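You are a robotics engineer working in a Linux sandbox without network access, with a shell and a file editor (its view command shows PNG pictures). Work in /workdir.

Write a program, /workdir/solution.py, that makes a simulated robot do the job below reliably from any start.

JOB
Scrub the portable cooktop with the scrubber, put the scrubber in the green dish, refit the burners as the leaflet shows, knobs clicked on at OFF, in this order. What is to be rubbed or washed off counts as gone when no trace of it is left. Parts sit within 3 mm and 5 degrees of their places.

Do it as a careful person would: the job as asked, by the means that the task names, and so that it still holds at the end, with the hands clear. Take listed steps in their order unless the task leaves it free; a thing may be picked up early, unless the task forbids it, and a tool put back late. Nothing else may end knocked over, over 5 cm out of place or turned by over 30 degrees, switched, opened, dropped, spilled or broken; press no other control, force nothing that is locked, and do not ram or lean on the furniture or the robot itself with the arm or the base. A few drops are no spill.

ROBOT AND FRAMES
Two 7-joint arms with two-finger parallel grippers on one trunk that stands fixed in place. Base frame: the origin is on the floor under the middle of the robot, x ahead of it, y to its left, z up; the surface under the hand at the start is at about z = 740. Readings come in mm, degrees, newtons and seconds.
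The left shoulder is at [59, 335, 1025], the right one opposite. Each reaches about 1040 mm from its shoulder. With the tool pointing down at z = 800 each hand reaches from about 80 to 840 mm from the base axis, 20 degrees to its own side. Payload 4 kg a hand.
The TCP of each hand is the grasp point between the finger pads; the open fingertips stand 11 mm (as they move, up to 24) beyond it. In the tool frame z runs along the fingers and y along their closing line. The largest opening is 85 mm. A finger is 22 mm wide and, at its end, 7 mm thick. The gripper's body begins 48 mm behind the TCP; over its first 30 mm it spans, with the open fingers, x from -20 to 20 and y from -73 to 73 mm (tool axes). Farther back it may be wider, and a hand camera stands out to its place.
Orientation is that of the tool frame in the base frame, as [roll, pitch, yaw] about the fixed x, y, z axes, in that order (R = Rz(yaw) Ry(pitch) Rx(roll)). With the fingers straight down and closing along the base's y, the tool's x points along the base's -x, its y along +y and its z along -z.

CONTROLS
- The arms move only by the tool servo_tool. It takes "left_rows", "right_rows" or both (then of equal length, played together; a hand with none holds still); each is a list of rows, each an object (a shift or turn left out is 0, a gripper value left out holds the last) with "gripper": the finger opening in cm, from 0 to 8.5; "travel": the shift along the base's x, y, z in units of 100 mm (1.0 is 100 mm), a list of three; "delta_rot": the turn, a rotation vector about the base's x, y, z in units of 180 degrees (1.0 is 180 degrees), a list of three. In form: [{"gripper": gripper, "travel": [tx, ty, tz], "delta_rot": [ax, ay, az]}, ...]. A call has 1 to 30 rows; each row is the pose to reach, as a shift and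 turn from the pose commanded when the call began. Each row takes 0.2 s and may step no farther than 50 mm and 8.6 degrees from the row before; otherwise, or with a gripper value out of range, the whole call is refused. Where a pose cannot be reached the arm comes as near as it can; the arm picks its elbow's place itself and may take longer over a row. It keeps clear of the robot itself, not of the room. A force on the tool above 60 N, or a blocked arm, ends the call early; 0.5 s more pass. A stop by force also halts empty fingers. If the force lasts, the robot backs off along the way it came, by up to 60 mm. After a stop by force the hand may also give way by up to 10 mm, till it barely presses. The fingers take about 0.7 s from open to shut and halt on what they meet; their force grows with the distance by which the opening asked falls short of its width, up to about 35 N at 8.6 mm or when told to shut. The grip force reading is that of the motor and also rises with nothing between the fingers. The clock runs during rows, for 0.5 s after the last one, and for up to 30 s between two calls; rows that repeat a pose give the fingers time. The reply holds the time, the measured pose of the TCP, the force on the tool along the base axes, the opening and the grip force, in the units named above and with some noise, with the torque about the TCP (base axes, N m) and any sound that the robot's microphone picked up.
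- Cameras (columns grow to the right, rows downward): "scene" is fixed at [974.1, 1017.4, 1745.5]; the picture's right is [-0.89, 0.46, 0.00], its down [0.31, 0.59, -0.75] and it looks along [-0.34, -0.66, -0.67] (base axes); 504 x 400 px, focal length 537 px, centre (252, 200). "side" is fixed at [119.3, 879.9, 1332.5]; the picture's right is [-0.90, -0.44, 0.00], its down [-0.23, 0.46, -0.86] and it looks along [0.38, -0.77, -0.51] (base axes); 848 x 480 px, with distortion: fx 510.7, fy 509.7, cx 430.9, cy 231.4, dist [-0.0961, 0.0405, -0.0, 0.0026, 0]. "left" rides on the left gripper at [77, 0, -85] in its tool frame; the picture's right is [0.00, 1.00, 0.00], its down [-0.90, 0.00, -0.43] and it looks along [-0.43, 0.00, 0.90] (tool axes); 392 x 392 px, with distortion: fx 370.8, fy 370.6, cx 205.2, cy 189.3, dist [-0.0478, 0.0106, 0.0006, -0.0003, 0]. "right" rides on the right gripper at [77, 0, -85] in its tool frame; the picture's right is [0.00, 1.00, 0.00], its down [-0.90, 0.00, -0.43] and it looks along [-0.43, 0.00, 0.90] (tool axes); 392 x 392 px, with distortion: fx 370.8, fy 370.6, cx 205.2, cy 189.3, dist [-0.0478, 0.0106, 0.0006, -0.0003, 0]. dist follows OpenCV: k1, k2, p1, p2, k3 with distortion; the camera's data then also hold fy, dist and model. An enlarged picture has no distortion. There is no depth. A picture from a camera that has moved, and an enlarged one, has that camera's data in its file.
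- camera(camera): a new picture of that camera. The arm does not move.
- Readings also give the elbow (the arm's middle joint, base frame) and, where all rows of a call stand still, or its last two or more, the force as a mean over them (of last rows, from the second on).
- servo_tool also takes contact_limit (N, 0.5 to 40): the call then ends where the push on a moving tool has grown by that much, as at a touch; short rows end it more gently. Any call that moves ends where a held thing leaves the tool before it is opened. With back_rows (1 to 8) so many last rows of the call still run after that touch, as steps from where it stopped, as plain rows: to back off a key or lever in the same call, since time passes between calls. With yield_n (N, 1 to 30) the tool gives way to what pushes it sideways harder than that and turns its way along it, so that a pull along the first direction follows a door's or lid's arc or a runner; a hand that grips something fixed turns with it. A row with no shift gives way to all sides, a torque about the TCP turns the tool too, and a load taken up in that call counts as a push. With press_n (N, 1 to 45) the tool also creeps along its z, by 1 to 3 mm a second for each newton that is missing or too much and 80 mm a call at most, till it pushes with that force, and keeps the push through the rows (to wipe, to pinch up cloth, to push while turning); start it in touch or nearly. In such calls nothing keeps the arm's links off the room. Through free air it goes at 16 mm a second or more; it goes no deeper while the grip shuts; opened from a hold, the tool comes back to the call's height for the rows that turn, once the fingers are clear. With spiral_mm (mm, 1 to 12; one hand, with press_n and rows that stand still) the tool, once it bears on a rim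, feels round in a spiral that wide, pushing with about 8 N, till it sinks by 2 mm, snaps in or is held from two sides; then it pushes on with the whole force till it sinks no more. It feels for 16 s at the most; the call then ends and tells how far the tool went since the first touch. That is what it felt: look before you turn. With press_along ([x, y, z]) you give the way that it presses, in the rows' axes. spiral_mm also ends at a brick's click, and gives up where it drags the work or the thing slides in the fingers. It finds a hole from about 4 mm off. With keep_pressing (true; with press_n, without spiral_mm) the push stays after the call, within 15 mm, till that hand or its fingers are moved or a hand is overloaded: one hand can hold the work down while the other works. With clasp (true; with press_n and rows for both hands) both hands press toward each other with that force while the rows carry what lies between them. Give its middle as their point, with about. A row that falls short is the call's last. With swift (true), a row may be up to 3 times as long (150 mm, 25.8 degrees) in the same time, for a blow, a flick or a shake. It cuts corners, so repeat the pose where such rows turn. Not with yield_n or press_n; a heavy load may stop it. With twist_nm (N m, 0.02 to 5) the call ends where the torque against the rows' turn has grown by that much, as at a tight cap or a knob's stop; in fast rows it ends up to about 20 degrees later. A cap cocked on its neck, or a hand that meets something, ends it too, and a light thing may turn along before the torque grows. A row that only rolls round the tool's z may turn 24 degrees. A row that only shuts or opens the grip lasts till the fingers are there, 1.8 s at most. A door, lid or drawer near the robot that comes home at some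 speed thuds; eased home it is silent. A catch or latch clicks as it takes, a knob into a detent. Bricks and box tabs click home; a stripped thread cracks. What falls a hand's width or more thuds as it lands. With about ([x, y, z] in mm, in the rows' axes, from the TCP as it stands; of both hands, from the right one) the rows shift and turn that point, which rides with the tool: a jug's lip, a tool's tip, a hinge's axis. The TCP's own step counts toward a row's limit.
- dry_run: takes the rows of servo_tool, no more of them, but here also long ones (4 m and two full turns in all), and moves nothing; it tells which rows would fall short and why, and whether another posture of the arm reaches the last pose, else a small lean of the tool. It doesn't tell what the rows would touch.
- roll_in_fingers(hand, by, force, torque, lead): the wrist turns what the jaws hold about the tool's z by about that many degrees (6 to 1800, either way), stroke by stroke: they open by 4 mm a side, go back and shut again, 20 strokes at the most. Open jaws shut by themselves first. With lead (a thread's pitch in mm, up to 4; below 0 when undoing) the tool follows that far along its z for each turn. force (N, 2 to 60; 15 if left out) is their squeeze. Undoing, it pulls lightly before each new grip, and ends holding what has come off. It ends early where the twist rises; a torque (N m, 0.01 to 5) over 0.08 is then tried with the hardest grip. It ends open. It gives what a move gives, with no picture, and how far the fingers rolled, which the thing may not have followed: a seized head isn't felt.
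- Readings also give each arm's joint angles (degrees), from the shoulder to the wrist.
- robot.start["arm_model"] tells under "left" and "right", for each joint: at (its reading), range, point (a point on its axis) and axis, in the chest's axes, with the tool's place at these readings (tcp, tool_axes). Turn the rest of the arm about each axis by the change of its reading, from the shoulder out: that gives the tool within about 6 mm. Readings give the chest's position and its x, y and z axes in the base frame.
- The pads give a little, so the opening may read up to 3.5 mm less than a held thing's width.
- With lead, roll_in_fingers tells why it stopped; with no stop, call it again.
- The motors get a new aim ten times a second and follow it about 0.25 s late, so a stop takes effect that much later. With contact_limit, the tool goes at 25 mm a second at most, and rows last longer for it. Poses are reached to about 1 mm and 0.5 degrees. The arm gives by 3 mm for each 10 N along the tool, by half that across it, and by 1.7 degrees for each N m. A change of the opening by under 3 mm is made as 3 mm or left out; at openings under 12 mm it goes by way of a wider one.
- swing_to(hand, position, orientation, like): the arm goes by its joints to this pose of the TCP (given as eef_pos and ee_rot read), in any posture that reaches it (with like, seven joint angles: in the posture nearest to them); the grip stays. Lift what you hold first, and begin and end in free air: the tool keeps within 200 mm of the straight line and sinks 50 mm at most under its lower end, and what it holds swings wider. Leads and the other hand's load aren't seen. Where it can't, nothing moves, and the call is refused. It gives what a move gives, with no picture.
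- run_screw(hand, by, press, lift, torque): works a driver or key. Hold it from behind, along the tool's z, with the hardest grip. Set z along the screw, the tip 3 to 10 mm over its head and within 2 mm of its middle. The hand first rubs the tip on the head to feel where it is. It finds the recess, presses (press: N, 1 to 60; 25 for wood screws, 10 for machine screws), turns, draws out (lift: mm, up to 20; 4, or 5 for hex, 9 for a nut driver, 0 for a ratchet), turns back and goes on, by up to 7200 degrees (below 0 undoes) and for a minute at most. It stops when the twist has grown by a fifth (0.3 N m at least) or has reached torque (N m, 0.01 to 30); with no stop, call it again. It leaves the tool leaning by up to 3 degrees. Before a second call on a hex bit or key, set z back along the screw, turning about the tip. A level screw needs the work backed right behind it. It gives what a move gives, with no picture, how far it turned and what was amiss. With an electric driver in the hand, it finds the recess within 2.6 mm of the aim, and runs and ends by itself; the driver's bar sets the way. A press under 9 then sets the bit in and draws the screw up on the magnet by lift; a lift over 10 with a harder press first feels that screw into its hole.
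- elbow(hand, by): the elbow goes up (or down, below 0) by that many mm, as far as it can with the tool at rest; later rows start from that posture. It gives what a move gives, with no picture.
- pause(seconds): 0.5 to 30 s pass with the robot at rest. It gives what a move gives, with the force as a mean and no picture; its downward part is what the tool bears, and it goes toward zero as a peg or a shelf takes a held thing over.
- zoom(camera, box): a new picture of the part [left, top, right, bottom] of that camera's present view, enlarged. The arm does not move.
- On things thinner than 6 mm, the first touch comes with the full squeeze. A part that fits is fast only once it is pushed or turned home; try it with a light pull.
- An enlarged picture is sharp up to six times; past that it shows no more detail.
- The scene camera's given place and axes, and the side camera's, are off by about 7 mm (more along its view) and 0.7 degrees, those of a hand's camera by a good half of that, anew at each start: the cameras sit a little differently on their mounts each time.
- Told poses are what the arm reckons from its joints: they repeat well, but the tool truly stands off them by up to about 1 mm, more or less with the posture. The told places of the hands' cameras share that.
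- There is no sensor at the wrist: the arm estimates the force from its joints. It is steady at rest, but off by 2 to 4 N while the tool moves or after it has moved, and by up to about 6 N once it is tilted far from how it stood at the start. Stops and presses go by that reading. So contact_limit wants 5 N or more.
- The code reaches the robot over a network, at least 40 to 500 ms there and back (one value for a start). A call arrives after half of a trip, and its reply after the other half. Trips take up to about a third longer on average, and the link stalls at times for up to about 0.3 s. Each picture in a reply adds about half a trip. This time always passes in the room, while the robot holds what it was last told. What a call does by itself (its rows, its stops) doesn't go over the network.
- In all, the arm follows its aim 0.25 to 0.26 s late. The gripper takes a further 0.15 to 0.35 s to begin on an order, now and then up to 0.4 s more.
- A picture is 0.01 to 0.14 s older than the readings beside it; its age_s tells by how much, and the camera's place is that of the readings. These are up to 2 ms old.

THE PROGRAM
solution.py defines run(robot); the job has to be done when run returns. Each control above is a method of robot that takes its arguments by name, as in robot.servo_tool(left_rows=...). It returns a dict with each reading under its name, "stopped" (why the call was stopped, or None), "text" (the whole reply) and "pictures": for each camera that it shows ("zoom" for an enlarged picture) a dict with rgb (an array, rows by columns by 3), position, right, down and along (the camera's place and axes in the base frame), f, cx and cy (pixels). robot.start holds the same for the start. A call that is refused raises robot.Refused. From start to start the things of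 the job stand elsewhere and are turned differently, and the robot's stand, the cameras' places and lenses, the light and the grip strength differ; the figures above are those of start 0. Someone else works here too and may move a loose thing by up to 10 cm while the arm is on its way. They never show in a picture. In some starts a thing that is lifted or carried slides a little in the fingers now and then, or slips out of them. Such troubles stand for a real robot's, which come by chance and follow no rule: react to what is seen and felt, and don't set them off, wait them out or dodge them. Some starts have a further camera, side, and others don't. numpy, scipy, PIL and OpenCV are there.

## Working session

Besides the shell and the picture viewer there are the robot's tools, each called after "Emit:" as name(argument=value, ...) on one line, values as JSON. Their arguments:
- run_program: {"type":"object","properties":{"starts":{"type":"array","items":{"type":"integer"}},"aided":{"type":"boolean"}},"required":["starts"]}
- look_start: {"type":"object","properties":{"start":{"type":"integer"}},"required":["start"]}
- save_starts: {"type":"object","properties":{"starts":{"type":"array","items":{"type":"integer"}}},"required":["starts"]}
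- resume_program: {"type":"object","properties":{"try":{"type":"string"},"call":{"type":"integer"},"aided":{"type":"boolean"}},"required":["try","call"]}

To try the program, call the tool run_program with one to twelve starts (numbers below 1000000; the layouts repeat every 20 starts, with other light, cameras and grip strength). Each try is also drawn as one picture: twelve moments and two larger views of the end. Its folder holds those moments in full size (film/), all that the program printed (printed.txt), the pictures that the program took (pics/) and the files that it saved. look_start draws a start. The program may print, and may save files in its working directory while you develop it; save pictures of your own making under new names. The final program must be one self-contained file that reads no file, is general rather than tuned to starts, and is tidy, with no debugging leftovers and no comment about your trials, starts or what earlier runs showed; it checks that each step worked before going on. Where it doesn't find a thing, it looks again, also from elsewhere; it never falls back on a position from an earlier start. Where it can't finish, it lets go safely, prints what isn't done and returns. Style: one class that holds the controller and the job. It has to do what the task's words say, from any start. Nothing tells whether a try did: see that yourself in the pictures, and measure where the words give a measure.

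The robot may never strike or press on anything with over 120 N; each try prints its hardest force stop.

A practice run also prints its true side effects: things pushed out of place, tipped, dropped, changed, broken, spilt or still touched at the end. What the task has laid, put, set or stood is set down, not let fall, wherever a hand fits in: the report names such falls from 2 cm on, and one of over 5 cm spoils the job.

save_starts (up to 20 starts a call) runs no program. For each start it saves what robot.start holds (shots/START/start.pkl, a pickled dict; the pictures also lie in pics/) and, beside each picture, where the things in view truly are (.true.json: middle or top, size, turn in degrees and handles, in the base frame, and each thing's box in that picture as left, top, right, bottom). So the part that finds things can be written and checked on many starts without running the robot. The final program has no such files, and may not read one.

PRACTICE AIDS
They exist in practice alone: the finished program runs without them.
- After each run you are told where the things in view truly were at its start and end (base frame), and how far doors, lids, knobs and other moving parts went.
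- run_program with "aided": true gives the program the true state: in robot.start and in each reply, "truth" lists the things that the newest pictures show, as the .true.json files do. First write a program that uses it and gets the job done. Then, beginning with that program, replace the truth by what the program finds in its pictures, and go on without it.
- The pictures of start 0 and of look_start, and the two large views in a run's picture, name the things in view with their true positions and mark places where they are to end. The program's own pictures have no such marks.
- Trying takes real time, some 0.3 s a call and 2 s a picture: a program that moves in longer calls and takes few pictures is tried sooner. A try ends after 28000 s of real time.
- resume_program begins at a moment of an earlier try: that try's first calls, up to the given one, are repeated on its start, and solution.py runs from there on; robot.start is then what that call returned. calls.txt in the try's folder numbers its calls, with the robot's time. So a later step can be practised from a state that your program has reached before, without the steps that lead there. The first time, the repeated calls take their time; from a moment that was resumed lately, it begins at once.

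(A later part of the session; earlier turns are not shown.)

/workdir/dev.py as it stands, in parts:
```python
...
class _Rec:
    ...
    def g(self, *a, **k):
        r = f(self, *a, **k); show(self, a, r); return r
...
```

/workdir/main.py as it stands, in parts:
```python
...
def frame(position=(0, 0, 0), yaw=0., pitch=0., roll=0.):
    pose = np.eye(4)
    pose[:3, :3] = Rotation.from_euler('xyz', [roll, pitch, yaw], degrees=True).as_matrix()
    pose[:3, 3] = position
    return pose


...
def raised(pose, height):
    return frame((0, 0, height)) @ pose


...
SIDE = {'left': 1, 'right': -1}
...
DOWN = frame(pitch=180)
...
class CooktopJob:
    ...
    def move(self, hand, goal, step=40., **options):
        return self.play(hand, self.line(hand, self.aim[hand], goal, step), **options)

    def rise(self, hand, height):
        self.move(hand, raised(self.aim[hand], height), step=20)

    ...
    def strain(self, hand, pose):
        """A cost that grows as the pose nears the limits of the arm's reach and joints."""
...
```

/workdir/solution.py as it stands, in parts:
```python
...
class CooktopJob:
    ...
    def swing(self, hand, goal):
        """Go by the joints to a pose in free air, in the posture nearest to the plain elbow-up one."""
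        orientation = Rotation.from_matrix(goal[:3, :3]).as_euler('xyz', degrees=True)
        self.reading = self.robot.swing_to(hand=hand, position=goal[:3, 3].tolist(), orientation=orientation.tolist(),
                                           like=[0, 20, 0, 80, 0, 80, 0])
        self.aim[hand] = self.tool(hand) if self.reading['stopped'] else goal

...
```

```bash
cd /workdir && sed -n 790,1143p main.py
```

```text
        middle = (0, offset, np.mean([limit(sort.shape[0][0][:, 1]) for limit in (min, max)]))
        floor = transform(thing.pose, sort.outline)[:, 2].min()
        shut, wide = (edges(fingers(opening), 4.)[0] for opening in (width, width + 22))
        for yaw, pitch in product(range(0, 360, 15), range(0, 360, 15)):
            tool = back(frame(yaw=yaw) @ frame(middle, pitch=pitch), fingertip(width) - 8)
            sunk = max(0, floor + 1 - transform(thing.pose @ tool, shut)[:, 2].min())
            if (thing.pose @ tool)[2, 2] < -.8 and sunk < 6 and distance(sort.shape, transform(tool, wide)).min() > 3:
                yield inv(back(tool, sunk)), width

    @staticmethod
    def crowding(name, grip, width, usual):
        """A cost for the want of room between a hand in a makeshift grip and one in the usual grip."""
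        points = transform(usual @ inv(grip), edges(gripper(width), 7)[0])
        return 10 * max(0, 15 - distance(gripper(KINDS[name].width + 22), points).min()) ** 2

    def plan_grasp(self, thing, seats):
        """The easiest hand, grip, width and pose of the part for taking it to one of the seats."""
        name, sort = thing.name, KINDS[thing.name]
        if thing.pose[2, 2] > np.cos(np.radians(50)):
            options = [(later, hand, grip, sort.width, pose) for hand in SIDE for pose in turned(thing.pose, sort.period)
                       for later, grip in self.usual_grips(hand, name, seats)]
        else:
            later = {hand: min(later for later, _ in self.usual_grips(OTHER[hand], name, seats)) for hand in SIDE}
            options = []
            for grip, width in self.makeshift_grips(thing):
                crowding = min(self.crowding(name, grip, width, usual) for usual in turned(sort.grip, min(sort.period, 180)))
                options += [(later[hand] + crowding, hand, grip, width, thing.pose) for hand in SIDE]
        obstacles = self.obstacles(but=thing)
        plans = [(later + self.cost(hand, pose @ inv(grip), width + 22, obstacles), hand, grip, width, pose)
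                 for later, hand, grip, width, pose in options if self.strain(hand, pose @ inv(grip)) < 1e5]
        if not plans:
            self.forget(thing)
            raise RuntimeError(f'the {name} is out of reach')
        return min(plans, key=lambda plan: plan[0])[1:]

    def hover(self, name, seats):
        """Get above the thing of this kind that lies nearest to the seats, following it if it has been moved."""
        thing = self.find(name, self.last)
        for _ in range(4):
            hand, grip, _, self.last = self.plan_grasp(thing, seats)
            self.travel(hand, back(self.last @ inv(grip), 125), OPEN)
            self.scan(self.look(hand))
            thing = self.find(name, self.last)
            if apart(thing.pose, self.last) < 20:
                break
        return thing

    def pick(self, name, seats):
        """Pick up a thing of this kind. After a drop or two misses it is no longer taken to stand upright."""
        self.doubt += 1
        self.last = seats[0] if self.doubt == 1 else self.last
        upright = self.doubt < 3
        thing = self.hover(name, seats) if upright else self.search(name)
        hand, grip, width, pose = self.plan_grasp(thing, seats)
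        self.last = pose
        self.travel(hand, back(pose @ inv(grip), 125), min(width + 22, OPEN))
        if not self.move(hand, back(pose @ inv(grip), 40)):
            raise RuntimeError(f'the way down to the {name} is blocked')
        if upright:
            view = self.look(hand, placed(self.bulk(name), pose))
            found = self.measure([view], name, [pose], (6, 6, 6, 0, 0, 8 * (KINDS[name].period > 15)))
            if found.match < .45 or abs(wrap(heading(found.pose) - heading(pose))) > 20:
                raise RuntimeError(f'the {name} is no longer where it was')
            pose = found.pose
        self.close_on(hand, name, pose @ inv(grip), width)
        self.forget(thing)
        self.doubt = 0
        self.held = Record(name=name, hand=hand, grip=grip, width=width, origin=pose, failures=0)
        self.move(hand, raised(self.aim[hand], 20), step=7)
        self.check_hold()

    def close_on(self, hand, name, goal, width):
        if not self.move(hand, goal, step=5, contact_limit=8) and (inv(goal) @ self.tool(hand))[2, 3] < -2.5:
            raise RuntimeError(f'the fingers met something beside the {name}')
        self.jaws(hand, 0)
        if abs(self.width(hand) - width) > 3.5:
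            raise RuntimeError(f'the fingers did not close on the {name} as they should')

    def hand_over(self):
        """Turn the top of a part in a makeshift grip towards the other hand, which takes it in the usual one."""
        held, sort = self.held, KINDS[self.held.name]
        giver, taker = held.hand, OTHER[held.hand]
        meeting = frame((470, self.cooktop[1, 3] / 2 + 60, 1020))
        lean = np.degrees(np.arccos(-held.grip[2, 2])) / 2
        plans = []
        for yaw, usual in product((90, -90), turned(sort.grip, min(sort.period, 180))):
            pose = meeting @ frame(roll=-SIDE[giver] * lean) @ frame(yaw=yaw) @ DOWN @ held.grip
            strain = self.strain(giver, pose @ inv(held.grip)) + self.strain(taker, pose @ inv(usual)) - 1e3 * pose[2, 2]
            plans.append((strain + self.crowding(held.name, held.grip, held.width, usual), pose, usual))
        _, pose, usual = min(plans, key=lambda plan: plan[0])
        self.travel(giver, pose @ inv(held.grip))
        self.busy.add(taker)
        try:
            for length in (110, 40):
                if not self.move(taker, back(pose @ inv(usual), length), width=min(sort.width + 22, OPEN)):
                    raise RuntimeError('the hands did not meet')
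            view = self.look(taker, placed(self.bulk(held.name), pose))
            self.check_hold()
            found = self.measure([view], held.name, [pose], (6, 6, 6, 6, 6, 8 * (sort.period > 15)), fineness=12,
                                 others=placed(fingers(held.width), self.tool(giver)))
            if found.match < .4:
                raise RuntimeError(f'the {held.name} is not seen in the fingers')
            if found.pose[:3, 0] @ pose[:3, 0] < 0:
                usual = usual @ frame(yaw=180)
            self.close_on(taker, held.name, found.pose @ inv(usual), sort.width)
            self.held = Record(name=held.name, hand=taker, grip=usual, width=sort.width, failures=0,
                               origin=self.cooktop @ frame((-120, 0, 0), 90))
        finally:
            free = OTHER[self.held.hand] if self.held else taker
            self.jaws(free, min(self.width(free) + 22, OPEN))
            self.move(free, back(self.aim[free], 90), step=20)
            self.park(free)
        self.check_hold()

    def take(self, name, seats):
        """Get a thing of this kind into the usual grip, unless it is there already."""
        if not self.held:
            self.pick(name, seats)
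        if self.held.origin[2, 2] <= np.cos(np.radians(50)):
            self.hand_over()

    def lose(self, pose):
        """Note that the part that is wanted next lies somewhere about this pose, any way up."""
        self.held, self.last, self.doubt = None, pose, 2

    def check_hold(self):
        held = self.held
        if held and abs(self.width(held.hand) - held.width) > 4:
            self.lose(self.tool(held.hand) @ held.grip)
            raise RuntimeError(f'the {held.name} slipped out of the fingers')

    def measure_grip(self, view):
        """See how the held part sits in the fingers now."""
        shape, guess = KINDS[self.held.name].shape, view.tool @ self.held.grip
        found = self.fit([view], shape, [guess], (2.5, 1.5, 2.5, 0, .5, 0))
        slid = self.fit([view], shape, [guess], (12, .7, 12, 0, 24 * (self.held.name != 'scrubber'), 0))
        if slid.match > found.match + .05:
            found = slid
        if found.match < .4:
            raise RuntimeError(f'the {self.held.name} is not seen in the fingers')
        self.held.grip = inv(view.tool) @ found.pose

    def measure_site(self, view, shape, pose):
        """See where the place for the held part truly is."""
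        others = [part for thing in self.fitted for part in placed(KINDS[thing.name].shape, thing.pose)]
        return self.fit([view], shape, [pose], (4, 4, 1, 0, 0, 0), others + self.load(view.tool))

    def line_up(self, shape, site, seats):
        """Hold the part over its site and look at both. Gives the best of the seats (in the site's axes) as seen."""
        hand, name = self.held.hand, self.held.name
        obstacles = [part for part in self.obstacles() if apart(part[2], site) > 5]
        seat = min(seats, key=lambda seat: self.cost(hand, site @ seat @ inv(self.held.grip),
                                                    KINDS[name].width + 14, obstacles))
        self.travel(hand, raised(site @ seat, 38) @ inv(self.held.grip))
        view = self.look(hand, placed(shape, site) + self.load(self.tool(hand)))
        self.check_hold()
        self.measure_grip(view)
        found = self.measure_site(view, shape, site)
        return found.pose @ seat if found.match > .45 else None

    def lower(self, seat):
        """Lower the held part till it touches. Gives how far above the seat that is."""
        hand, goal = self.held.hand, seat @ inv(self.held.grip)
        self.move(hand, raised(goal, 15), step=15)
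        self.check_hold()
        self.move(hand, raised(goal, -4), step=3, contact_limit=6)
        self.check_hold()
        return self.tool(hand)[2, 3] - goal[2, 3]

    def press(self, seat, **options):
        """Press the held knob down. True if it was heard to click on."""
        hand = self.held.hand
        self.play(hand, [self.aim[hand]] * 10, press_n=25, **options)
        return 'snap' in self.reading['text']

    def release(self):
        held, self.held = self.held, None
        self.jaws(held.hand, held.width + 14)
        self.rise(held.hand, 70)
        return held.hand

    def put_back(self):
        """Set the held part down where it came from."""
        held = self.held
        self.travel(held.hand, raised(held.origin, 38) @ inv(held.grip))
        self.lower(held.origin)
        self.release()
        self.lose(held.origin)

    def recover(self):
        """After a mishap: get the hands up and clear. A part that has failed twice is set down for a new grip."""
        for hand in self.busy:
            if not self.held:
                self.jaws(hand, min(self.width(hand) + 16, OPEN))
            self.rise(hand, np.clip(TRAVEL + 60 - self.tool(hand)[2, 3], 0, 150))
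        self.check_hold()
        if self.held:
            self.held.failures += 1
            if self.held.failures >= 2:
                self.put_back()

    # ------------------------------------------------------------ the job

    def prepare(self):
        for hand in sorted(self.busy, reverse=True):
            self.park(hand)
        self.find_cooktop('left')
        self.find_leaflet('left')
        for hand, side in SIDE.items():
            self.calibrate(hand)
            x, y = transform(self.cooktop, (-35, 0, 0))[:2]
            self.scan(self.look_over((x + 60, y + 360 * side)))

    def stains(self):
        """Points on the glass, in the cooktop's axes, that look soiled from several places (reflections shift)."""
        u, v = np.mgrid[-169:83, -184:185]
        points = np.dstack([u, v, 0 * u]).astype(float)
        soiled = distance(COOKTOP[1:] + IGNITERS, points.reshape(-1, 3)).reshape(u.shape) > 8
        front = soiled & (u < -55) & (abs(v) < 100)
        sightings = np.zeros(u.shape)
        hand = max(self.busy, default='right')
        for spot in ((-115, 40), (-115, -40), (-115, 0), (-70, 70), (-70, -70), (-160, 0)):
            view = self.look_at(hand, transform(self.cooktop, (*spot, 0)), 370)
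            found = self.fit([view], COOKTOP, [self.cooktop], (4, 4, 2, 0, 0, 1))
            if found.match < .5:
                self.find_cooktop(hand)
                raise RuntimeError('the cooktop is not where it was')
            self.cooktop = raised(found.pose, GLASS - found.pose[2, 3])
            pixels = self.project(view, transform(found.pose, points))
            seen = self.sample(view.beyond, pixels) > .99
            warm = self.sample(self.tones(view).warm, pixels)
            marks = (warm > .3) | (warm - median_filter(warm, 11) > .09)
            soiled &= ~seen | binary_dilation(marks)
            sightings += seen
            if sightings[front].min() >= 2:
                break
        return points[soiled & (sightings >= 2)]

    @staticmethod
    def lanes(stains):
        """A way to and fro over the stains and round them that keeps the pad on the glass, off burners and stems."""
        low, high = stains.min(0) - 20, stains.max(0) + 20
        ends = np.clip([low[0], high[0]], -153, 66)
        corners = []
        for index, u in enumerate(np.linspace(*ends, int(np.ptp(ends) / 15) + 2)):
            room = 100 - np.sqrt(max(0, 93 ** 2 - u ** 2))
            corners += [(u, v, 0) for v in np.clip([low[1], high[1]], -room, room)[::(-1) ** index]]
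        return corners

    def rub(self, stains):
        """Rub the held scrubber over the stains, there and back."""
        hand, corners = self.held.hand, self.lanes(stains)
        seat = min(turned(self.cooktop @ frame(corners[0]), 180),
                   key=lambda seat: self.cost(hand, seat @ inv(self.held.grip), 22, self.leaflet))
        self.travel(hand, raised(seat, 38) @ inv(self.held.grip))
        self.measure_grip(self.look(hand, self.load(self.tool(hand))))
        if abs(self.lower(seat)) > 5:
            raise RuntimeError('the scrubber did not come down on the glass')
        self.play(hand, [self.aim[hand]] * 3, press_n=15)
        stops = [frame(transform(self.cooktop, corner) - seat[:3, 3]) @ self.aim[hand]
                 for corner in corners + corners[-2::-1]]
        through = self.play(hand, [pose for a, b in zip(stops, stops[1:]) for pose in self.line(hand, a, b, 24)],
                            press_n=15)
        self.rise(hand, 40)
        self.check_hold()
        if not through:
            raise RuntimeError('the scrubbing was stopped')

    def scrub(self):
        if not self.held:
            self.soiled = np.r_[self.stains(), FRONT]
        self.take('scrubber', turned(self.cooktop @ frame((-120, 0, 0)), 180))
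        self.rub(self.soiled)

    def check_glass(self):
        """With the scrubber out of the way, look for marks and scrub again while there are any."""
        if self.held or self.doubt or len(self.stains()) >= 3:
            self.scrub()
            self.stow_scrubber()
            raise RuntimeError('marks were still seen on the glass')

    def stow_scrubber(self):
        dish = self.find('dish', self.cooktop)
        seats = turned(frame((0, 0, DISH_FLOOR)), 15)
        self.take('scrubber', [dish.pose @ seat for seat in seats])
        seat = self.line_up(KINDS['dish'].shape, dish.pose, seats)
        if seat is None:
            self.forget(dish)
            self.scan(self.look_over(dish.pose[:2, 3]))
            raise RuntimeError('the dish is no longer where it was')
        if abs(self.lower(seat)) > 6:
            raise RuntimeError('the scrubber did not come down on the floor of the dish')
        hand = self.release()
        self.confirm(hand, 'scrubber', seat, 10)

    def confirm(self, hand, name, seat, slack):
        """Check by a picture that the part that was let go sits on its seat."""
        sort = KINDS[name]
        view = self.look(hand, placed(self.bulk(name), seat))
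        found = self.measure([view], name, [seat], (5, 5, 5, 0, 0, 8 * (sort.period > 15)))
        error = difference(found.pose, seat)
        if found.match < .4 or norm(error[:2]) > slack or abs(error[2]) > slack + 1 or abs(error[5]) > 2 * slack:
            self.lose(seat)
            raise RuntimeError(f'the {name} does not sit as it should')
        return found.pose

    def refit(self, name, site, seat):
        shape, place = SITES[site]
        seats = turned(seat, KINDS[name].period)
        self.take(name, [self.cooktop @ place @ seat for seat in seats])
        hand = self.held.hand
        seat = self.line_up(shape, self.cooktop @ place, seats)
        if seat is None:
            self.find_cooktop(hand)
            raise RuntimeError(f'the {site} is not where it was')
        height = self.lower(seat)
        if name == 'knob':
            if not (self.press(seat) or self.press(seat, spiral_mm=2.5)):
                raise RuntimeError('the knob did not click on')
        elif abs(height) > 2.5:
            raise RuntimeError(f'the {name} did not drop into its seat')
        self.release()
        self.fitted.append(Record(name=name, pose=self.confirm(hand, name, seat, 2)))

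    def attempt(self, title, step, *arguments):
        for again in range(8):
            try:
                if again:
                    self.recover()
                step(*arguments)
                return True
            except (RuntimeError, self.robot.Refused) as trouble:
                print(f'{title}: {trouble}')
        return False

    def finish(self):
        """Put back whatever is still held, and take the hands away."""
        if self.held:
            self.put_back()
        for hand in list(self.busy):
            self.park(hand)

    def run(self):
        steps = [('look over the bench', self.prepare), ('scrub the cooktop', self.scrub),
                 ('put the scrubber in the dish', self.stow_scrubber), ('leave no marks', self.check_glass)]
        steps += [(f'fit the {name} on the {site}', self.refit, name, site, seat) for name, site, seat in ASSEMBLY]
        while steps and self.attempt(*steps[0]):
            steps.pop(0)
        self.attempt('take the hands away', self.finish)
        print('Not done: ' + '; '.join(step[0] for step in steps) if steps else 'The job is done.')


def run(robot):
    CooktopJob(robot).run()
```

```bash
cd /workdir && cat dev.py && echo ------- && cat x2.py && echo ------ && cat bx.sh build.sh lg.sh ed.py sv.py par.sh
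```

```text
# ---- development wrapper (not part of the final program)
import pickle as _pk, sys as _sys, time as _time
_LOG = []
def _six(P): return [round(float(v), 1) for v in np.r_[P[:3, 3], Rotation.from_matrix(P[:3, :3]).as_euler('xyz', degrees=True)]]
def _log(*a): _LOG.append(' '.join(str(x) for x in a))
class _Rec:
    def __init__(s, robot): s.r = robot; s.start = robot.start; s.Refused = robot.Refused; s.calls = []
    def __getattr__(s, name):
        def call(**kw):
            try: r = getattr(s.r, name)(**kw)
            except s.Refused as e:
                s.calls.append((name, kw, str(e))); _log(f'#{len(s.calls)}', name, 'REFUSED', e); raise
            c = dict(r); c['pictures'] = {k: {a: b for a, b in p.items() if a != 'rgb'} for k, p in r.get('pictures', {}).items()}
            s.calls.append((name, kw, c))
            who = '<'.join(_sys._getframe(i).f_code.co_name for i in range(2, 5))
            if name in ('servo_tool', 'swing_to'):
                h = kw.get('hand') or ('left' if 'left_rows' in kw else 'right')
                extra = [l[:150] for l in r['text'].split('\n') if not l.startswith(('t:', 'left_', 'right_', 'chest', 'left joints', 'right joints'))]
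                _log(f'#{len(s.calls)}', r['t'], who, h[0], len(kw.get(h + '_rows', [])), r[h + '_eef_pos'], r[h + '_ee_rot'], 'F', r[h + '_contact_force'], 'w', r[h + '_width'], 'q', [int(q) for q in r[h + '_joint angles']], extra or '')
            elif name == 'zoom': _log(f'#{len(s.calls)} zoom', who, kw['box'])
            return r
        return call
def _wrap(name, show):
    f = getattr(CooktopJob, name)
    def g(self, *a, **k):
        r = f(self, *a, **k); show(self, a, r); return r
    setattr(CooktopJob, name, g)
def _fit(s, a, r):
    who = [_sys._getframe(i).f_code.co_name for i in range(2, 5)]
    if 'scan' not in who and 'recognise' not in who: _log('    fit', who[0], who[1], _six(r.pose), 'd', _six(inv(a[2][0]) @ r.pose), 'match', round(float(r.match), 2))
_wrap('fit', _fit)
_wrap('scan', lambda s, a, r: _log('    loose', [(t.name, *np.round(t.pose[:3, 3]).astype(int).tolist(), int(heading(t.pose)), round(float(t.score), 2)) for t in s.loose]))
_wrap('calibrate', lambda s, a, r: _log('    CAL', a[0], _six(inv(MOUNT) @ s.mount[a[0]]), _six(s.cooktop), np.round(s.white[a[0]])))
_wrap('lower', lambda s, a, r: _log('    LOWER', s.held.name, round(float(r), 1), np.round(difference(s.tool(s.held.hand) @ s.held.grip, a[0]), 1).tolist()))
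_wrap('stains', lambda s, a, r: _log('    STAINS', len(r), (r.min(0), r.max(0)) if len(r) else ''))
import copy as _copy
_SNAP = []
_dev = CooktopJob.develop
def _develop(self, view, picture, width):
    _SNAP.append(dict(n=len(self.robot.calls), who=_sys._getframe(2).f_code.co_name + '<' + _sys._getframe(3).f_code.co_name, view=_copy.deepcopy(vars(view)), width=width,
                      picture={k: v for k, v in picture.items() if k != 'rgb'}, state=_copy.deepcopy({k: v for k, v in vars(self).items() if k not in ('robot', 'reading', 'colour', 'rng')})))
    return _dev(self, view, picture, width)
CooktopJob.develop = _develop
_print = print
def print(*a): _log("PRINT", *a); (a[0] != "DROP") and _print(*a)
def run(robot):
    rec = _Rec(robot)
    try: CooktopJob(rec).run()
    finally:
        st = dict(robot.start); st['pictures'] = {k: {a: b for a, b in p.items() if a != 'rgb'} for k, p in st['pictures'].items()}
        _pk.dump(_SNAP, open('snap.pkl', 'wb')); _pk.dump((st, rec.calls), open('rec.pkl', 'wb')); open('log.txt', 'w').write('\n'.join(_LOG) + '\n')
-------

# ---- experiment: let each part fall once, in the course of the job
_TN = {'scrubber': 'scrubber', 'small head': 'small burner head', 'large head': 'large burner head', 'small cap': 'small burner cap', 'large cap': 'large burner cap', 'support': 'pan support', 'knob': 'burner knob'}
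_line_up = CooktopJob.line_up
def _dropping(self, shape, site, seats):
    key = (self.held.name, len(self.fitted))
    if not hasattr(self, 'rng'): self.rng = np.random.default_rng(int(abs(self.robot.start['pictures']['scene']['position'][0] * 1000))); self.done = set()
    rng = self.rng
    if key not in self.done:
        self.done.add(key)
        if rng.random() < _P:
            hand, name = self.held.hand, self.held.name
            a = self.aim[hand]; share = rng.uniform(0, .8)
            xy = a[:2, 3] * (1 - share) + site[:2, 3] * share
            flip = rng.random() < _FLIP * (.3 if name == 'support' else 1)
            up = frame((*xy, 915 + 30 * (name == 'support'))); up[:3, :3] = a[:3, :3]
            self.travel(hand, up)
            if flip:
                self.travel(hand, raised(up, 40))
                self.swing(hand, frame((*xy, 900 + 40 * (name == 'support')), roll=-SIDE[hand] * rng.uniform(85, 115)) @ frame(yaw=180 + rng.choice([0, 90, -90])) @ DOWN)
            self.jaws(hand, OPEN)
            if flip:
                self.rise(hand, 60); self.swing(hand, raised(up, 40))
            self.jaws(hand, 0)
            print('DROP', name, flip, np.round(xy))
            self.check_hold()
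    return _line_up(self, shape, site, seats)
CooktopJob.line_up = _dropping
def _ex(s, a, r):
    tr = [(t['centre'], t['tilt']) for t in s.reading.get('truth', []) if t['name'] == _TN[a[0]]]
    g = s.colour[1]
    _log('    EXAMINE', a[0], np.round(a[1][:3, 3]), r is not None, np.round(transform(g.pose, (0, 0, KINDS[a[0]].height / 2)), 1), 'tilt', round(np.degrees(np.arccos(np.clip(g.pose[2, 2], -1, 1)))), 'match', round(g.match, 2), 'col', round(s.colour[0], 2), 'TRUE', tr)
_wrap('examine', _ex)
------
#!/bin/bash
cd /workdir; (cat main.py dev.py; echo "_P, _FLIP = $1, $2"; cat x2.py) > solution.py; python -c "import ast;ast.parse(open('solution.py').read())"
#!/bin/bash
cd /workdir; cat main.py dev.py > solution.py; python -c "import ast;ast.parse(open('solution.py').read())"
#!/bin/bash
# compact view of a run's log: lg.sh run [from to]
d=$(ls -d runs/$1* | head -1)
sed -E 's/\["stopped in row ([0-9]+) \((left|right) hand\): the force on the tool changed.*/TOUCH\1/; s/play<//; s/, /,/g; s/ q \[[-0-9,]*\]//' $d/log.txt | grep -v -E ' zoom |^    loose' | cut -c1-${W:-200} | awk -v a=${2:-0} -v b=${3:-99999} '/^#/{n=substr($1,2)+0} n>=a && n<=b'
s=open('main.py').read()
def rep(a,b):
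    global s
    assert s.count(a)==1,(s.count(a),a)
    s=s.replace(a,b)
def between(a,b,new):
    global s
    i=s.index(a); j=s.index(b,i+1); s=s[:i]+new+s[j:]
def save(): open('main.py','w').write(s)
# sv.py cols scale run:n ...   montage of the recorded zoom pictures by my call number
import sys,glob,cv2,numpy as np,rp
from mont import mont
ims=[]
for a in sys.argv[3:]:
    run,ns=a.split(':'); d=rp.folder(run); pics=sorted(glob.glob(d+'/pics/*_zoom.png')); sn=rp.snapshots(run)
    for n in ns.split(','):
        k=min(range(len(sn)),key=lambda i:abs(sn[i]['n']-int(n)-.4))
        im=(255*(cv2.imread(pics[k])/255.)**.7).astype(np.uint8)
        cv2.putText(im,f"{run[-6:]} #{sn[k]['n']} {sn[k]['who'][:22]}",(3,12),0,.42,(0,255,255),1); ims.append(im)
cv2.imwrite('v/a.png',mont(ims,int(sys.argv[1]),float(sys.argv[2])))
#!/bin/bash
export OMP_NUM_THREADS=1; cd /workdir; python $1 "$2" 0 2 > /tmp/o1 2>&1 & python $1 "$2" 1 2 > /tmp/o2 2>&1; wait; sort -V /tmp/o1 /tmp/o2
```

```bash
cd /workdir && python - <<'E'
s=open('x2.py').read()
s=s.replace("self.swing(hand, frame((*xy, 900 + 40 * (name == 'support')), roll=-SIDE[hand] * rng.uniform(85, 115)) @ frame(yaw=180 + rng.choice([0, 90, -90])) @ DOWN)",
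"""g = [frame((*xy, 900 + 40 * (name == 'support')), roll=-SIDE[hand] * rng.uniform(85, 110)) @ frame(yaw=180 + y) @ DOWN for y in rng.permutation([0, 90, -90, 180])]
                self.move(hand, next((p for p in g if self.strain(hand, p) < 50), g[0]))""")
s=s.replace("self.rise(hand, 60); self.swing(hand, raised(up, 40))","self.rise(hand, 60); self.move(hand, raised(up, 40))")
open('x2.py','w').write(s)
E
./bx.sh .45 .85; grep -n "swing" x2.py; ls runs | tail -20; df -h /workdir | tail -1; nproc
```

```text
013_start121
013_start122
013_start124
014_start110
014_start111
014_start113
014_start115
014_start118
015_start125
015_start126
015_start127
015_start128
015_start129
015_start130
015_start138
015_start142
016_start0
016_start21
016_start23
016_start25
/dev/vda        252G  2.7G   79G   4% /
2
```

Emit:
run_program(starts=[21,23,26,28], aided=true)

```text
start 21: the program ran to its end; ended at 685 s after 376 calls; force stops 0; side effects: hob large lid was dropped, not set down; hob large head was dropped, not set down; hob small lid was dropped, not set down; picture: runs/017_start21/film.png
truly, at the start (base frame, mm): scrubber middle [504.0, -355.0, 766.0], turned -13.0 degrees; portable cooktop middle [459.0, 66.0, 783.0], turned -91.0 degrees; green dish top [506.0, -216.0, 749.0], turned -92.0 degrees; large burner head middle [444.0, 440.0, 755.0], turned -90.0 degrees; large burner cap middle [444.0, 345.0, 752.0], turned -90.0 degrees; pan support middle [325.0, 390.0, 771.0], turned -90.0 degrees; small burner head middle [426.0, -228.0, 755.0], turned -91.0 degrees; small burner cap middle [424.0, -323.0, 752.0], turned -91.0 degrees; pan support middle [306.0, -276.0, 771.0], turned -91.0 degrees; burner knob middle [558.0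, 557.0, 754.0], turned -89.0 degrees; burner knob middle [515.0, 371.0, 758.0], turned -65.0 degrees; green dish middle [506.0, -216.0, 752.0], turned -92.0 degrees; scrubber tray middle [393.0, -278.0, 745.0], turned -91.0 degrees; knob tray middle [412.0, 390.0, 745.0], turned -90.0 degrees; portable cooktop leaflet middle [755.0, 74.0, 873.0], turned -92.0 degrees
truly, at the end (base frame, mm): scrubber middle [507.0, -216.0, 771.0], turned -75.0 degrees; portable cooktop middle [459.0, 66.0, 783.0], turned -91.0 degrees; green dish top [506.0, -216.0, 749.0], turned -92.0 degrees; large burner head middle [494.0, 166.0, 822.0], turned 45.0 degrees; large burner cap middle [494.0, 166.0, 835.0], turned -106.0 degrees; pan support middle [492.0, -35.0, 830.0], turned -91.0 degrees; small burner head middle [492.0, -34.0, 822.0], turned -92.0 degrees; small burner cap middle [492.0, -34.0, 835.0], turned 163.0 degrees; pan support middle [494.0, 165.0, 830.0], turned -91.0 degrees; burner knob middle [361.0, -78.0, 820.0], turned -91.0 degrees; burner knob middle [365.0, 212.0, 820.0], turned -91.0 degrees; knob tray middle [412.0, 390.0, 745.0], turned -90.0 degrees; scrubber tray middle [393.0, -278.0, 745.0], turned -91.0 degrees; green dish middle [506.0, -216.0, 752.0], turned -92.0 degrees
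fit the large head on the large burner: the large head slipped out of the fingers
fit the large cap on the large burner: the large cap slipped out of the fingers
fit the small cap on the small burner: the small cap slipped out of the fingers
fit the knob on the large stem: the knob slipped out of the fingers
The job is done.

start 23: the program ran to its end; ended at 1115 s after 590 calls; force stops 0; side effects: none; picture: runs/017_start23/film.png
truly, at the start (base frame, mm): scrubber middle [536.0, -392.0, 766.0], turned -50.0 degrees; portable cooktop middle [379.0, 12.0, 783.0], turned 89.0 degrees; green dish top [523.0, -273.0, 749.0], turned -94.0 degrees; large burner head middle [430.0, 400.0, 755.0], turned -94.0 degrees; large burner cap middle [424.0, 305.0, 752.0], turned -94.0 degrees; pan support middle [308.0, 358.0, 771.0], turned -94.0 degrees; small burner head middle [434.0, -271.0, 755.0], turned -94.0 degrees; small burner cap middle [427.0, -366.0, 752.0], turned -94.0 degrees; pan support middle [312.0, -312.0, 771.0], turned -94.0 degrees; burner knob middle [541.0, 415.0, 758.0], turned 143.0 degrees; burner knob middle [507.0, 334.0, 758.0], turned -135.0 degrees; green dish middle [523.0, -273.0, 752.0], turned -94.0 degrees; scrubber tray middle [399.0, -319.0, 745.0], turned -94.0 degrees; portable cooktop leaflet middle [754.0, 45.0, 873.0], turned -101.0 degrees; knob tray middle [395.0, 352.0, 745.0], turned -94.0 degrees
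truly, at the end (base frame, mm): scrubber middle [522.0, -273.0, 771.0], turned -75.0 degrees; portable cooktop middle [379.0, 12.0, 783.0], turned 89.0 degrees; green dish top [523.0, -273.0, 749.0], turned -94.0 degrees; large burner head middle [430.0, 400.0, 755.0], turned -94.0 degrees; large burner cap middle [424.0, 305.0, 752.0], turned -94.0 degrees; pan support middle [308.0, 358.0, 771.0], turned -94.0 degrees; small burner head middle [587.0, -99.0, 760.0], turned -42.0 degrees; small burner cap middle [427.0, -366.0, 752.0], turned -94.0 degrees; pan support middle [312.0, -312.0, 771.0], turned -94.0 degrees; burner knob middle [541.0, 415.0, 758.0], turned 143.0 degrees; burner knob middle [507.0, 334.0, 758.0], turned -135.0 degrees; green dish middle [523.0, -273.0, 752.0], turned -94.0 degrees; scrubber tray middle [399.0, -319.0, 745.0], turned -94.0 degrees; knob tray middle [395.0, 352.0, 745.0], turned -94.0 degrees
fit the small head on the small burner: the small head slipped out of the fingers
fit the small head on the small burner: the small head was not found
fit the small head on the small burner: the small head was not found
fit the small head on the small burner: the small head was not found
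fit the small head on the small burner: the small head was not found
fit the small head on the small burner: the small head was not found
fit the small head on the small burner: the small head was not found
fit the small head on the small burner: the small head was not found
Not done: fit the small head on the small burner; fit the large head on the large burner; fit the large cap on the large burner; fit the small cap on the small burner; fit the support on the small burner; fit the support on the large burner; fit the knob on the large stem; fit the knob on the small stem

start 26: the program ran to its end; ended at 549 s after 307 calls; force stops 0; side effects: none; picture: runs/017_start26/film.png
truly, at the start (base frame, mm): scrubber middle [448.0, -459.0, 762.0], turned -91.0 degrees; portable cooktop middle [480.0, 56.0, 783.0], turned -89.0 degrees; green dish top [582.0, -215.0, 749.0], turned -90.0 degrees; large burner head middle [493.0, 413.0, 755.0], turned 4.0 degrees; large burner cap middle [481.0, 340.0, 752.0], turned -88.0 degrees; pan support middle [361.0, 380.0, 771.0], turned -88.0 degrees; small burner head middle [494.0, -220.0, 755.0], turned -90.0 degrees; small burner cap middle [510.0, -327.0, 752.0], turned 42.0 degrees; pan support middle [375.0, -270.0, 771.0], turned -90.0 degrees; burner knob middle [587.0, 478.0, 758.0], turned 70.0 degrees; burner knob middle [594.0, 319.0, 758.0], turned 39.0 degrees; knob tray middle [448.0, 384.0, 745.0], turned -88.0 degrees; portable cooktop leaflet middle [794.0, 117.0, 873.0], turned -101.0 degrees; scrubber tray middle [462.0, -270.0, 745.0], turned -90.0 degrees; green dish middle [582.0, -215.0, 752.0], turned -90.0 degrees
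truly, at the end (base frame, mm): scrubber middle [583.0, -215.0, 771.0], turned -75.0 degrees; portable cooktop middle [480.0, 56.0, 783.0], turned -89.0 degrees; large burner head middle [513.0, 156.0, 822.0], turned -54.0 degrees; large burner cap middle [512.0, 156.0, 835.0], turned -102.0 degrees; pan support middle [512.0, 156.0, 830.0], turned -89.0 degrees; small burner head middle [517.0, -43.0, 822.0], turned -86.0 degrees; small burner cap middle [517.0, -44.0, 835.0], turned 58.0 degrees; pan support middle [516.0, -43.0, 830.0], turned -89.0 degrees; burner knob middle [387.0, -91.0, 820.0], turned -89.0 degrees; burner knob middle [382.0, 199.0, 820.0], turned -89.0 degrees; knob tray middle [448.0, 384.0, 745.0], turned -88.0 degrees; scrubber tray middle [462.0, -270.0, 745.0], turned -90.0 degrees
put the scrubber in the dish: the scrubber slipped out of the fingers
fit the support on the small burner: the support slipped out of the fingers
The job is done.

start 28: the program ran to its end; ended at 1853 s after 875 calls; force stops 0; side effects: none; picture: runs/017_start28/film.png
truly, at the start (base frame, mm): scrubber middle [586.0, -359.0, 766.0], turned 15.0 degrees; portable cooktop middle [471.0, 9.0, 783.0], turned -88.0 degrees; green dish top [588.0, -266.0, 749.0], turned -88.0 degrees; large burner head middle [505.0, 399.0, 755.0], turned 90.0 degrees; large burner cap middle [505.0, 281.0, 752.0], turned 41.0 degrees; pan support middle [378.0, 345.0, 771.0], turned -92.0 degrees; small burner head middle [501.0, -275.0, 755.0], turned -88.0 degrees; small burner cap middle [512.0, -357.0, 752.0], turned -15.0 degrees; pan support middle [384.0, -329.0, 771.0], turned -88.0 degrees; burner knob middle [597.0, 402.0,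 758.0], turned 126.0 degrees; burner knob middle [601.0, 313.0, 758.0], turned 125.0 degrees; scrubber tray middle [471.0, -326.0, 745.0], turned -88.0 degrees; knob tray middle [465.0, 342.0, 745.0], turned -92.0 degrees; green dish middle [588.0, -266.0, 752.0], turned -88.0 degrees
truly, at the end (base frame, mm): scrubber middle [590.0, -266.0, 771.0], turned 105.0 degrees; portable cooktop middle [471.0, 9.0, 783.0], turned -88.0 degrees; green dish top [589.0, -266.0, 749.0], turned -88.0 degrees; large burner head middle [502.0, 110.0, 822.0], turned 81.0 degrees; large burner cap middle [502.0, 110.0, 835.0], turned 57.0 degrees; pan support middle [502.0, 110.0, 830.0], turned -88.0 degrees; small burner head middle [508.0, -90.0, 822.0], turned 48.0 degrees; small burner cap middle [508.0, -90.0, 835.0], turned 2.0 degrees; pan support middle [508.0, -90.0, 830.0], turned 2.0 degrees; burner knob middle [508.0, 136.0, 861.0], turned 147.0 degrees; burner knob middle [370.0, 151.0, 820.0], turned -88.0 degrees; scrubber tray middle [471.0, -326.0, 745.0], turned -88.0 degrees; knob tray middle [465.0, 342.0, 745.0], turned -92.0 degrees; green dish middle [589.0, -266.0, 752.0], turned -88.0 degrees
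fit the small head on the small burner: the small head slipped out of the fingers
fit the large head on the large burner: the large head slipped out of the fingers
fit the knob on the large stem: the knob slipped out of the fingers
fit the knob on the small stem: the knob slipped out of the fingers
fit the knob on the small stem: the knob was not found
fit the knob on the small stem: the knob was not found
fit the knob on the small stem: the knob was not found
fit the knob on the small stem: the knob was not found
fit the knob on the small stem: the knob was not found
fit the knob on the small stem: the knob was not found
fit the knob on the small stem: the knob was not found
Not done: fit the knob on the small stem
```

```bash
cd /workdir && for r in runs/017_*; do echo == $r; grep -E "DROP|EXAMINE|REFUSED|PRINT|hand_over" $r/log.txt | sed -E 's/play<//; s/, /,/g' | cut -c1-220 | head -48; done
```

```text
== runs/017_start21
PRINT DROP large head True [447. 424.]
PRINT fit the large head on the large burner: the large head slipped out of the fingers
    EXAMINE large head [458. 424. 753.] True [458.1 424.8 754.4] tilt 0 match 0.77 col 0.89 TRUE [([457.0,424.0,755.0],0)]
PRINT DROP large cap False [445. 345.]
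PRINT fit the large cap on the large burner: the large cap slipped out of the fingers
    EXAMINE large cap [446. 346. 750.] True [445.9 344.  751.6] tilt 0 match 0.8 col 0.92 TRUE [([445.0,344.0,752.0],0)]
PRINT DROP small cap True [ 436. -271.]
PRINT fit the small cap on the small burner: the small cap slipped out of the fingers
    EXAMINE small cap [ 438. -224.  750.] True [ 440.9 -224.   752.2] tilt 0 match 0.79 col 0.99 TRUE [([441.0,-224.0,752.0],0)]
PRINT DROP knob True [477. 331.]
PRINT fit the knob on the large stem: the knob slipped out of the fingers
    EXAMINE knob [404. 384. 756.] True [404.4 384.2 757.8] tilt 0 match 0.63 col 1.77 TRUE [([558.0,557.0,754.0],0),([404.0,384.0,758.0],0)]
PRINT The job is done.
== runs/017_start23
PRINT DROP small head True [ 403. -133.]
PRINT fit the small head on the small burner: the small head slipped out of the fingers
    EXAMINE small head [ 584. -100.  753.] False [585.9 -98.7 764.7] tilt 40 match 0.26 col 0.63 TRUE [([587.0,-99.0,760.0],90)]
    EXAMINE small head [348. -88. 814.] False [345.8 -85.4 815.2] tilt 14 match 0.28 col 0.01 TRUE [([587.0,-99.0,760.0],90)]
    EXAMINE small head [ 474. -138.  814.] False [ 471.6 -135.4  801.2] tilt 174 match 0.0 col 0.03 TRUE [([587.0,-99.0,760.0],90)]
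    EXAMINE small head [ 584. -102.  753.] False [ 582.3 -103.3  755.7] tilt 21 match 0.28 col 0.69 TRUE [([587.0,-99.0,760.0],90)]
    EXAMINE small head [ 582. -118.  753.] False [584.6 -99.9 756.7] tilt 42 match 0.28 col 0.68 TRUE [([587.0,-99.0,760.0],90)]
    EXAMINE small head [ 416. -134.  814.] False [ 400.8 -125.3  819.9] tilt 111 match 0.21 col 0.0 TRUE [([587.0,-99.0,760.0],90)]
PRINT fit the small head on the small burner: the small head was not found
PRINT fit the small head on the small burner: the small head was not found
PRINT fit the small head on the small burner: the small head was not found
    EXAMINE small head [348. 114. 814.] False [347.6 112.6 807.5] tilt 2 match 0.0 col 0.01 TRUE [([587.0,-99.0,760.0],90)]
    EXAMINE small head [308.  94. 814.] False [295.3  95.4 816.4] tilt 98 match 0.0 col 0.0 TRUE [([587.0,-99.0,760.0],90)]
    EXAMINE small head [296.  48. 814.] False [307.3  55.7 830.6] tilt 103 match 0.19 col 0.0 TRUE [([587.0,-99.0,760.0],90)]
    EXAMINE small head [ 584. -102.  753.] False [585.9 -97.5 752.5] tilt 10 match 0.27 col 0.67 TRUE [([587.0,-99.0,760.0],90)]
    EXAMINE small head [348. 112. 814.] False [347.9 112.9 806.9] tilt 1 match 0.0 col 0.01 TRUE [([587.0,-99.0,760.0],90)]
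    EXAMINE small head [308. 176. 814.] False [305.2 193.9 826.5] tilt 120 match 0.29 col 0.0 TRUE [([587.0,-99.0,760.0],90)]
PRINT fit the small head on the small burner: the small head was not found
PRINT fit the small head on the small burner: the small head was not found
PRINT fit the small head on the small burner: the small head was not found
    EXAMINE small head [348. 114. 814.] False [347.9 114.2 808.5] tilt 5 match 0.5 col 0.01 TRUE [([587.0,-99.0,760.0],90)]
    EXAMINE small head [308.  94. 814.] False [295.1  95.7 816.2] tilt 98 match 0.0 col 0.0 TRUE [([587.0,-99.0,760.0],90)]
    EXAMINE small head [294.  50. 814.] False [306.3  59.7 826.9] tilt 99 match 0.22 col 0.0 TRUE [([587.0,-99.0,760.0],90)]
    EXAMINE small head [ 584. -102.  753.] False [585.7 -97.5 753.1] tilt 11 match 0.27 col 0.66 TRUE [([587.0,-99.0,760.0],90)]
    EXAMINE small head [348. 112. 814.] False [347.7 112.9 807.1] tilt 1 match 0.0 col 0.01 TRUE [([587.0,-99.0,760.0],90)]
    EXAMINE small head [308. 178. 814.] False [304.5 194.1 826.4] tilt 120 match 0.29 col 0.0 TRUE [([587.0,-99.0,760.0],90)]
PRINT fit the small head on the small burner: the small head was not found
PRINT Not done: fit the small head on the small burner; fit the large head on the large burner; fit the large cap on the large burner; fit the small cap on the small burner; fit the support on the small burner; fit the s
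== runs/017_start26
PRINT DROP scrubber False [ 499. -142.]
PRINT put the scrubber in the dish: the scrubber slipped out of the fingers
    EXAMINE scrubber [ 516. -176.  764.] True [ 515.3 -166.8  760.7] tilt 106 match 0.6 col 0.74 TRUE [([514.0,-167.0,761.0],105)]
#96 197.4 travel<hand_over l 12 [469.8,88.9,1019.5] [180.0,-52.2,-90.1] F [-1.5,-1.6,0.0] w 49.3 q [-35,33,-51,104,-35,49,104] 
#97 202.2 move<hand_over r 20 [470.3,-37.4,1100.3] [-128.4,11.9,-9.3] F [2.4,-0.5,-0.1] w 44.4 q [5,18,0,97,-57,69,2] 
#98 203.2 move<hand_over r 2 [469.6,17.8,1058.0] [-128.3,12.0,-9.2] F [2.3,-0.8,0.2] w 44.4 q [11,22,-3,100,-60,59,4] 
#100 zoom look<hand_over<take [100,119,301,320]
    fit measure hand_over [471.2,82.1,1007.5,50.7,10.9,-10.8] d [1.5,-0.7,-1.7,-0.6,-1.7,-0.2] match 0.54
#103 210.3 jaws<hand_over l 1 [469.6,88.6,1019.4] [-179.9,-52.6,-90.3] F [-1.5,-2.1,-0.4] w 71.8 q [-35,33,-51,105,-35,48,104] 
#104 211.9 move<hand_over l 5 [470.5,160.3,1073.9] [-179.8,-52.6,-90.2] F [-1.2,-1.1,0.0] w 71.8 q [-45,29,-51,98,-33,64,103] 
#105 214.2 park<hand_over l 8 [500.3,460.4,1080.4] [180.0,-0.2,-89.8] F [-1.6,-0.8,-0.6] w 71.8 q [-37,23,-33,74,12,85,95] 
#106 216.6 park<hand_over<take l 0 [500.0,460.3,1079.7] [-180.0,0.1,-90.0] F [-1.1,-0.6,-0.1] w 71.8 q [-16,20,0,75,0,84,106] 
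PRINT DROP support False [ 426. -206.]
PRINT fit the support on the small burner: the support slipped out of the fingers
    EXAMINE support [ 400. -232.  769.] True [ 401.4 -233.1  774. ] tilt 3 match 0.65 col 0.42 TRUE [([361.0,380.0,771.0],0),([400.0,-233.0,775.0],3)]
PRINT The job is done.
== runs/017_start28
PRINT DROP small head False [ 504. -201.]
PRINT fit the small head on the small burner: the small head slipped out of the fingers
    EXAMINE small head [ 524. -250.  753.] True [ 524.7 -251.3  754.8] tilt 180 match 0.57 col 0.95 TRUE [([525.0,-252.0,755.0],180)]
#122 245.2 travel<hand_over r 20 [487.4,-27.7,987.2] [-135.7,-45.1,40.1] F [-0.8,4.8,0.1] w 39.9 q [-20,40,-38,102,-49,49,85] 
#123 247.3 travel<hand_over r 7 [470.0,65.2,1019.9] [-179.1,-82.4,89.0] F [-1.4,3.7,0.4] w 39.9 q [-26,63,-64,110,-71,28,148] 
#124 252.1 move<hand_over l 20 [472.1,233.6,1038.8] [105.1,-7.8,-2.2] F [1.2,0.5,-1.1] w 62.3 q [-25,37,0,102,-60,94,62] 
#125 253.2 move<hand_over l 2 [469.5,210.8,1034.3] [97.5,0.3,0.0] F [-0.3,-0.8,-0.6] w 62.3 q [-24,41,0,105,-65,96,60] 
#126 254.4 move<hand_over l 2 [470.2,141.0,1024.6] [97.5,0.2,-0.1] F [-0.2,1.1,-0.4] w 62.3 q [-18,41,-3,110,-71,89,62] 
#128 zoom look<hand_over<take [128,130,281,284]
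    fit measure hand_over [470.8,69.8,1015.1,-63.5,73.3,25.6] d [0.6,-0.7,-0.1,-0.1,0.1,-0.0] match 0.77
#131 262.1 jaws<hand_over r 1 [470.1,65.0,1019.9] [-178.6,-82.4,88.6] F [-1.6,5.1,0.2] w 61.9 q [-26,63,-64,110,-71,28,148] 
#132 263.8 move<hand_over r 5 [470.1,-24.1,1031.8] [-179.1,-82.4,89.3] F [-0.7,7.5,0.4] w 61.9 q [-37,57,-60,112,-60,40,138] 
#133 266.8 park<hand_over r 11 [500.2,-380.8,1080.6] [-179.8,-0.2,89.8] F [-1.8,0.7,1.0] w 61.9 q [-26,20,-30,77,10,84,87] 
#134 269.1 park<hand_over<take r 0 [499.5,-379.7,1080.2] [-179.8,-0.1,90.0] F [-3.2,1.3,-1.3] w 61.9 q [-7,18,0,78,0,83,96] 
PRINT DROP large head True [505. 374.]
PRINT fit the large head on the large burner: the large head slipped out of the fingers
    EXAMINE large head [508. 350. 753.] True [507.4 350.  754.9] tilt 180 match 0.48 col 0.94 TRUE [([507.0,350.0,755.0],180)]
#182 375.0 travel<hand_over l 20 [483.8,165.1,981.0] [129.2,-32.5,-27.4] F [0.7,1.5,-1.5] w 52.1 q [-49,53,-64,101,-14,51,49] 
#183 377.5 travel<hand_over l 9 [469.8,65.4,1020.4] [-179.5,-82.5,-90.5] F [-0.5,-0.4,-3.1] w 52.1 q [-48,81,-85,111,-3,27,91] 
#184 382.3 move<hand_over r 20 [474.6,-126.9,1041.2] [-111.1,-2.3,0.9] F [-1.6,4.4,-1.1] w 73.8 q [-14,30,-3,107,-66,80,50] 
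#185 383.9 move<hand_over r 4 [469.2,-75.8,1034.2] [-97.6,14.9,-2.1] F [-0.4,6.1,-0.8] w 73.8 q [-12,39,-6,113,-78,83,46] 
#186 385.0 move<hand_over r 2 [469.4,-5.8,1024.6] [-97.6,14.8,-2.0] F [-1.0,5.2,-0.8] w 73.8 q [-4,40,-10,113,-86,76,48] 
#188 zoom look<hand_over<take [127,110,296,280]
    fit measure hand_over [469.7,63.9,1016.3,80.1,44.5,-7.2] d [-0.6,0.3,-0.7,0.5,0.2,0.0] match 0.74
#191 392.7 jaws<hand_over l 1 [470.0,65.8,1020.3] [-179.9,-82.4,-90.1] F [-1.2,0.9,-0.5] w 74.9 q [-48,81,-85,111,-3,27,91] 
#192 394.4 move<hand_over l 5 [470.1,155.5,1032.5] [-179.7,-82.4,-90.3] F [-1.7,-0.5,-1.7] w 74.9 q [-59,80,-86,107,-3,42,90] 
#193 397.6 park<hand_over l 11 [500.3,460.1,1080.7] [179.9,-0.2,-89.7] F [0.4,0.7,0.1] w 74.9 q [-52,34,-68,73,31,92,79] 
#194 401.7 park<hand_over<take l 0 [500.1,460.0,1080.5] [179.7,0.1,-89.9] F [0.8,0.2,0.2] w 74.9 q [-14,20,2,74,0,85,107] 
PRINT DROP knob True [590. 305.]
PRINT fit the knob on the large stem: the knob slipped out of the fingers
    EXAMINE knob [576. 324. 756.] True [577.2 322.6 756.8] tilt 131 match 0.57 col 1.64 TRUE [([597.0,402.0,758.0],0),([577.0,322.0,758.0],131)]
#333 661.7 travel<hand_over l 20 [485.2,104.3,1004.4] [161.6,-54.8,-67.3] F [1.2,2.1,0.0] w 37.4 q [-33,36,-43,105,-43,51,103] 
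#334 663.1 travel<hand_over l 3 [469.7,65.7,1020.7] [179.5,-67.7,-89.6] F [-0.9,0.2,0.4] w 37.4 q [-37,43,-53,109,-50,46,123] 
#335 667.8 move<hand_over r 20 [470.1,-81.3,1069.2] [-112.6,-0.2,0.0] F [-0.5,4.5,-1.3] w 34.3 q [-7,25,-3,107,-69,76,41] 
#336 669.0 move<hand_over r 2 [470.1,-16.6,1042.5] [-112.5,0.0,0.1] F [-2.5,5.1,0.5] w 34.3 q [-1,28,-6,109,-75,68,44] 
#338 zoom look<hand_over<take [140,118,283,262]
    fit measure hand_over [470.0,57.6,1013.1,-66.6,-3.3,178.2] d [-0.0,-1.3,1.2,0.9,0.4,-3.7] match 0.7
#341 675.8 jaws<hand_over l 1 [470.0,65.8,1020.5] [179.6,-67.6,-89.6] F [-0.4,1.8,0.4] w 59.5 q [-37,43,-53,109,-50,46,123] 
#342 677.5 move<hand_over l 5 [470.1,149.3,1054.6] [179.8,-67.6,-89.7] F [-1.6,0.9,-1.3] w 59.5 q [-48,39,-51,105,-44,60,119] 
#343 680.9 park<hand_over l 9 [500.6,459.4,1079.3] [-179.9,0.0,-90.0] F [0.3,0.9,2.0] w 59.5 q [-36,23,-30,74,11,85,96] 
#344 684.0 park<hand_over<take l 0 [499.5,460.1,1080.3] [179.9,0.2,-90.0] F [-0.1,1.0,0.4] w 59.5 q [-15,20,2,75,0,84,107] 
PRINT DROP knob True [499. 158.]
PRINT fit the knob on the small stem: the knob slipped out of the fingers
    EXAMINE knob [454. 110. 817.] False [443.8 113.8 810.2] tilt 91 match 0.0 col 0.73 TRUE [([508.0,136.0,861.0],100),([370.0,151.0,820.0],0)]
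    EXAMINE knob [544. 124. 817.] False [544.6 124.8 841.5] tilt 97 match 0.21 col 0.78 TRUE [([508.0,136.0,861.0],100),([370.0,151.0,820.0],0)]
    EXAMINE knob [544.  90. 817.] False [549.1  91.1 834.8] tilt 79 match 0.18 col 0.83 TRUE [([508.0,136.0,861.0],100),([370.0,151.0,820.0],0)]
    EXAMINE knob [490. 154. 817.] False [497.8 149.9 826.2] tilt 109 match 0.28 col 1.8 TRUE [([508.0,136.0,861.0],100),([370.0,151.0,820.0],0)]
    EXAMINE knob [516. 148. 817.] False [511.8 156.6 812.8] tilt 78 match 0.0 col 1.15 TRUE [([508.0,136.0,861.0],100),([370.0,151.0,820.0],0)]
```

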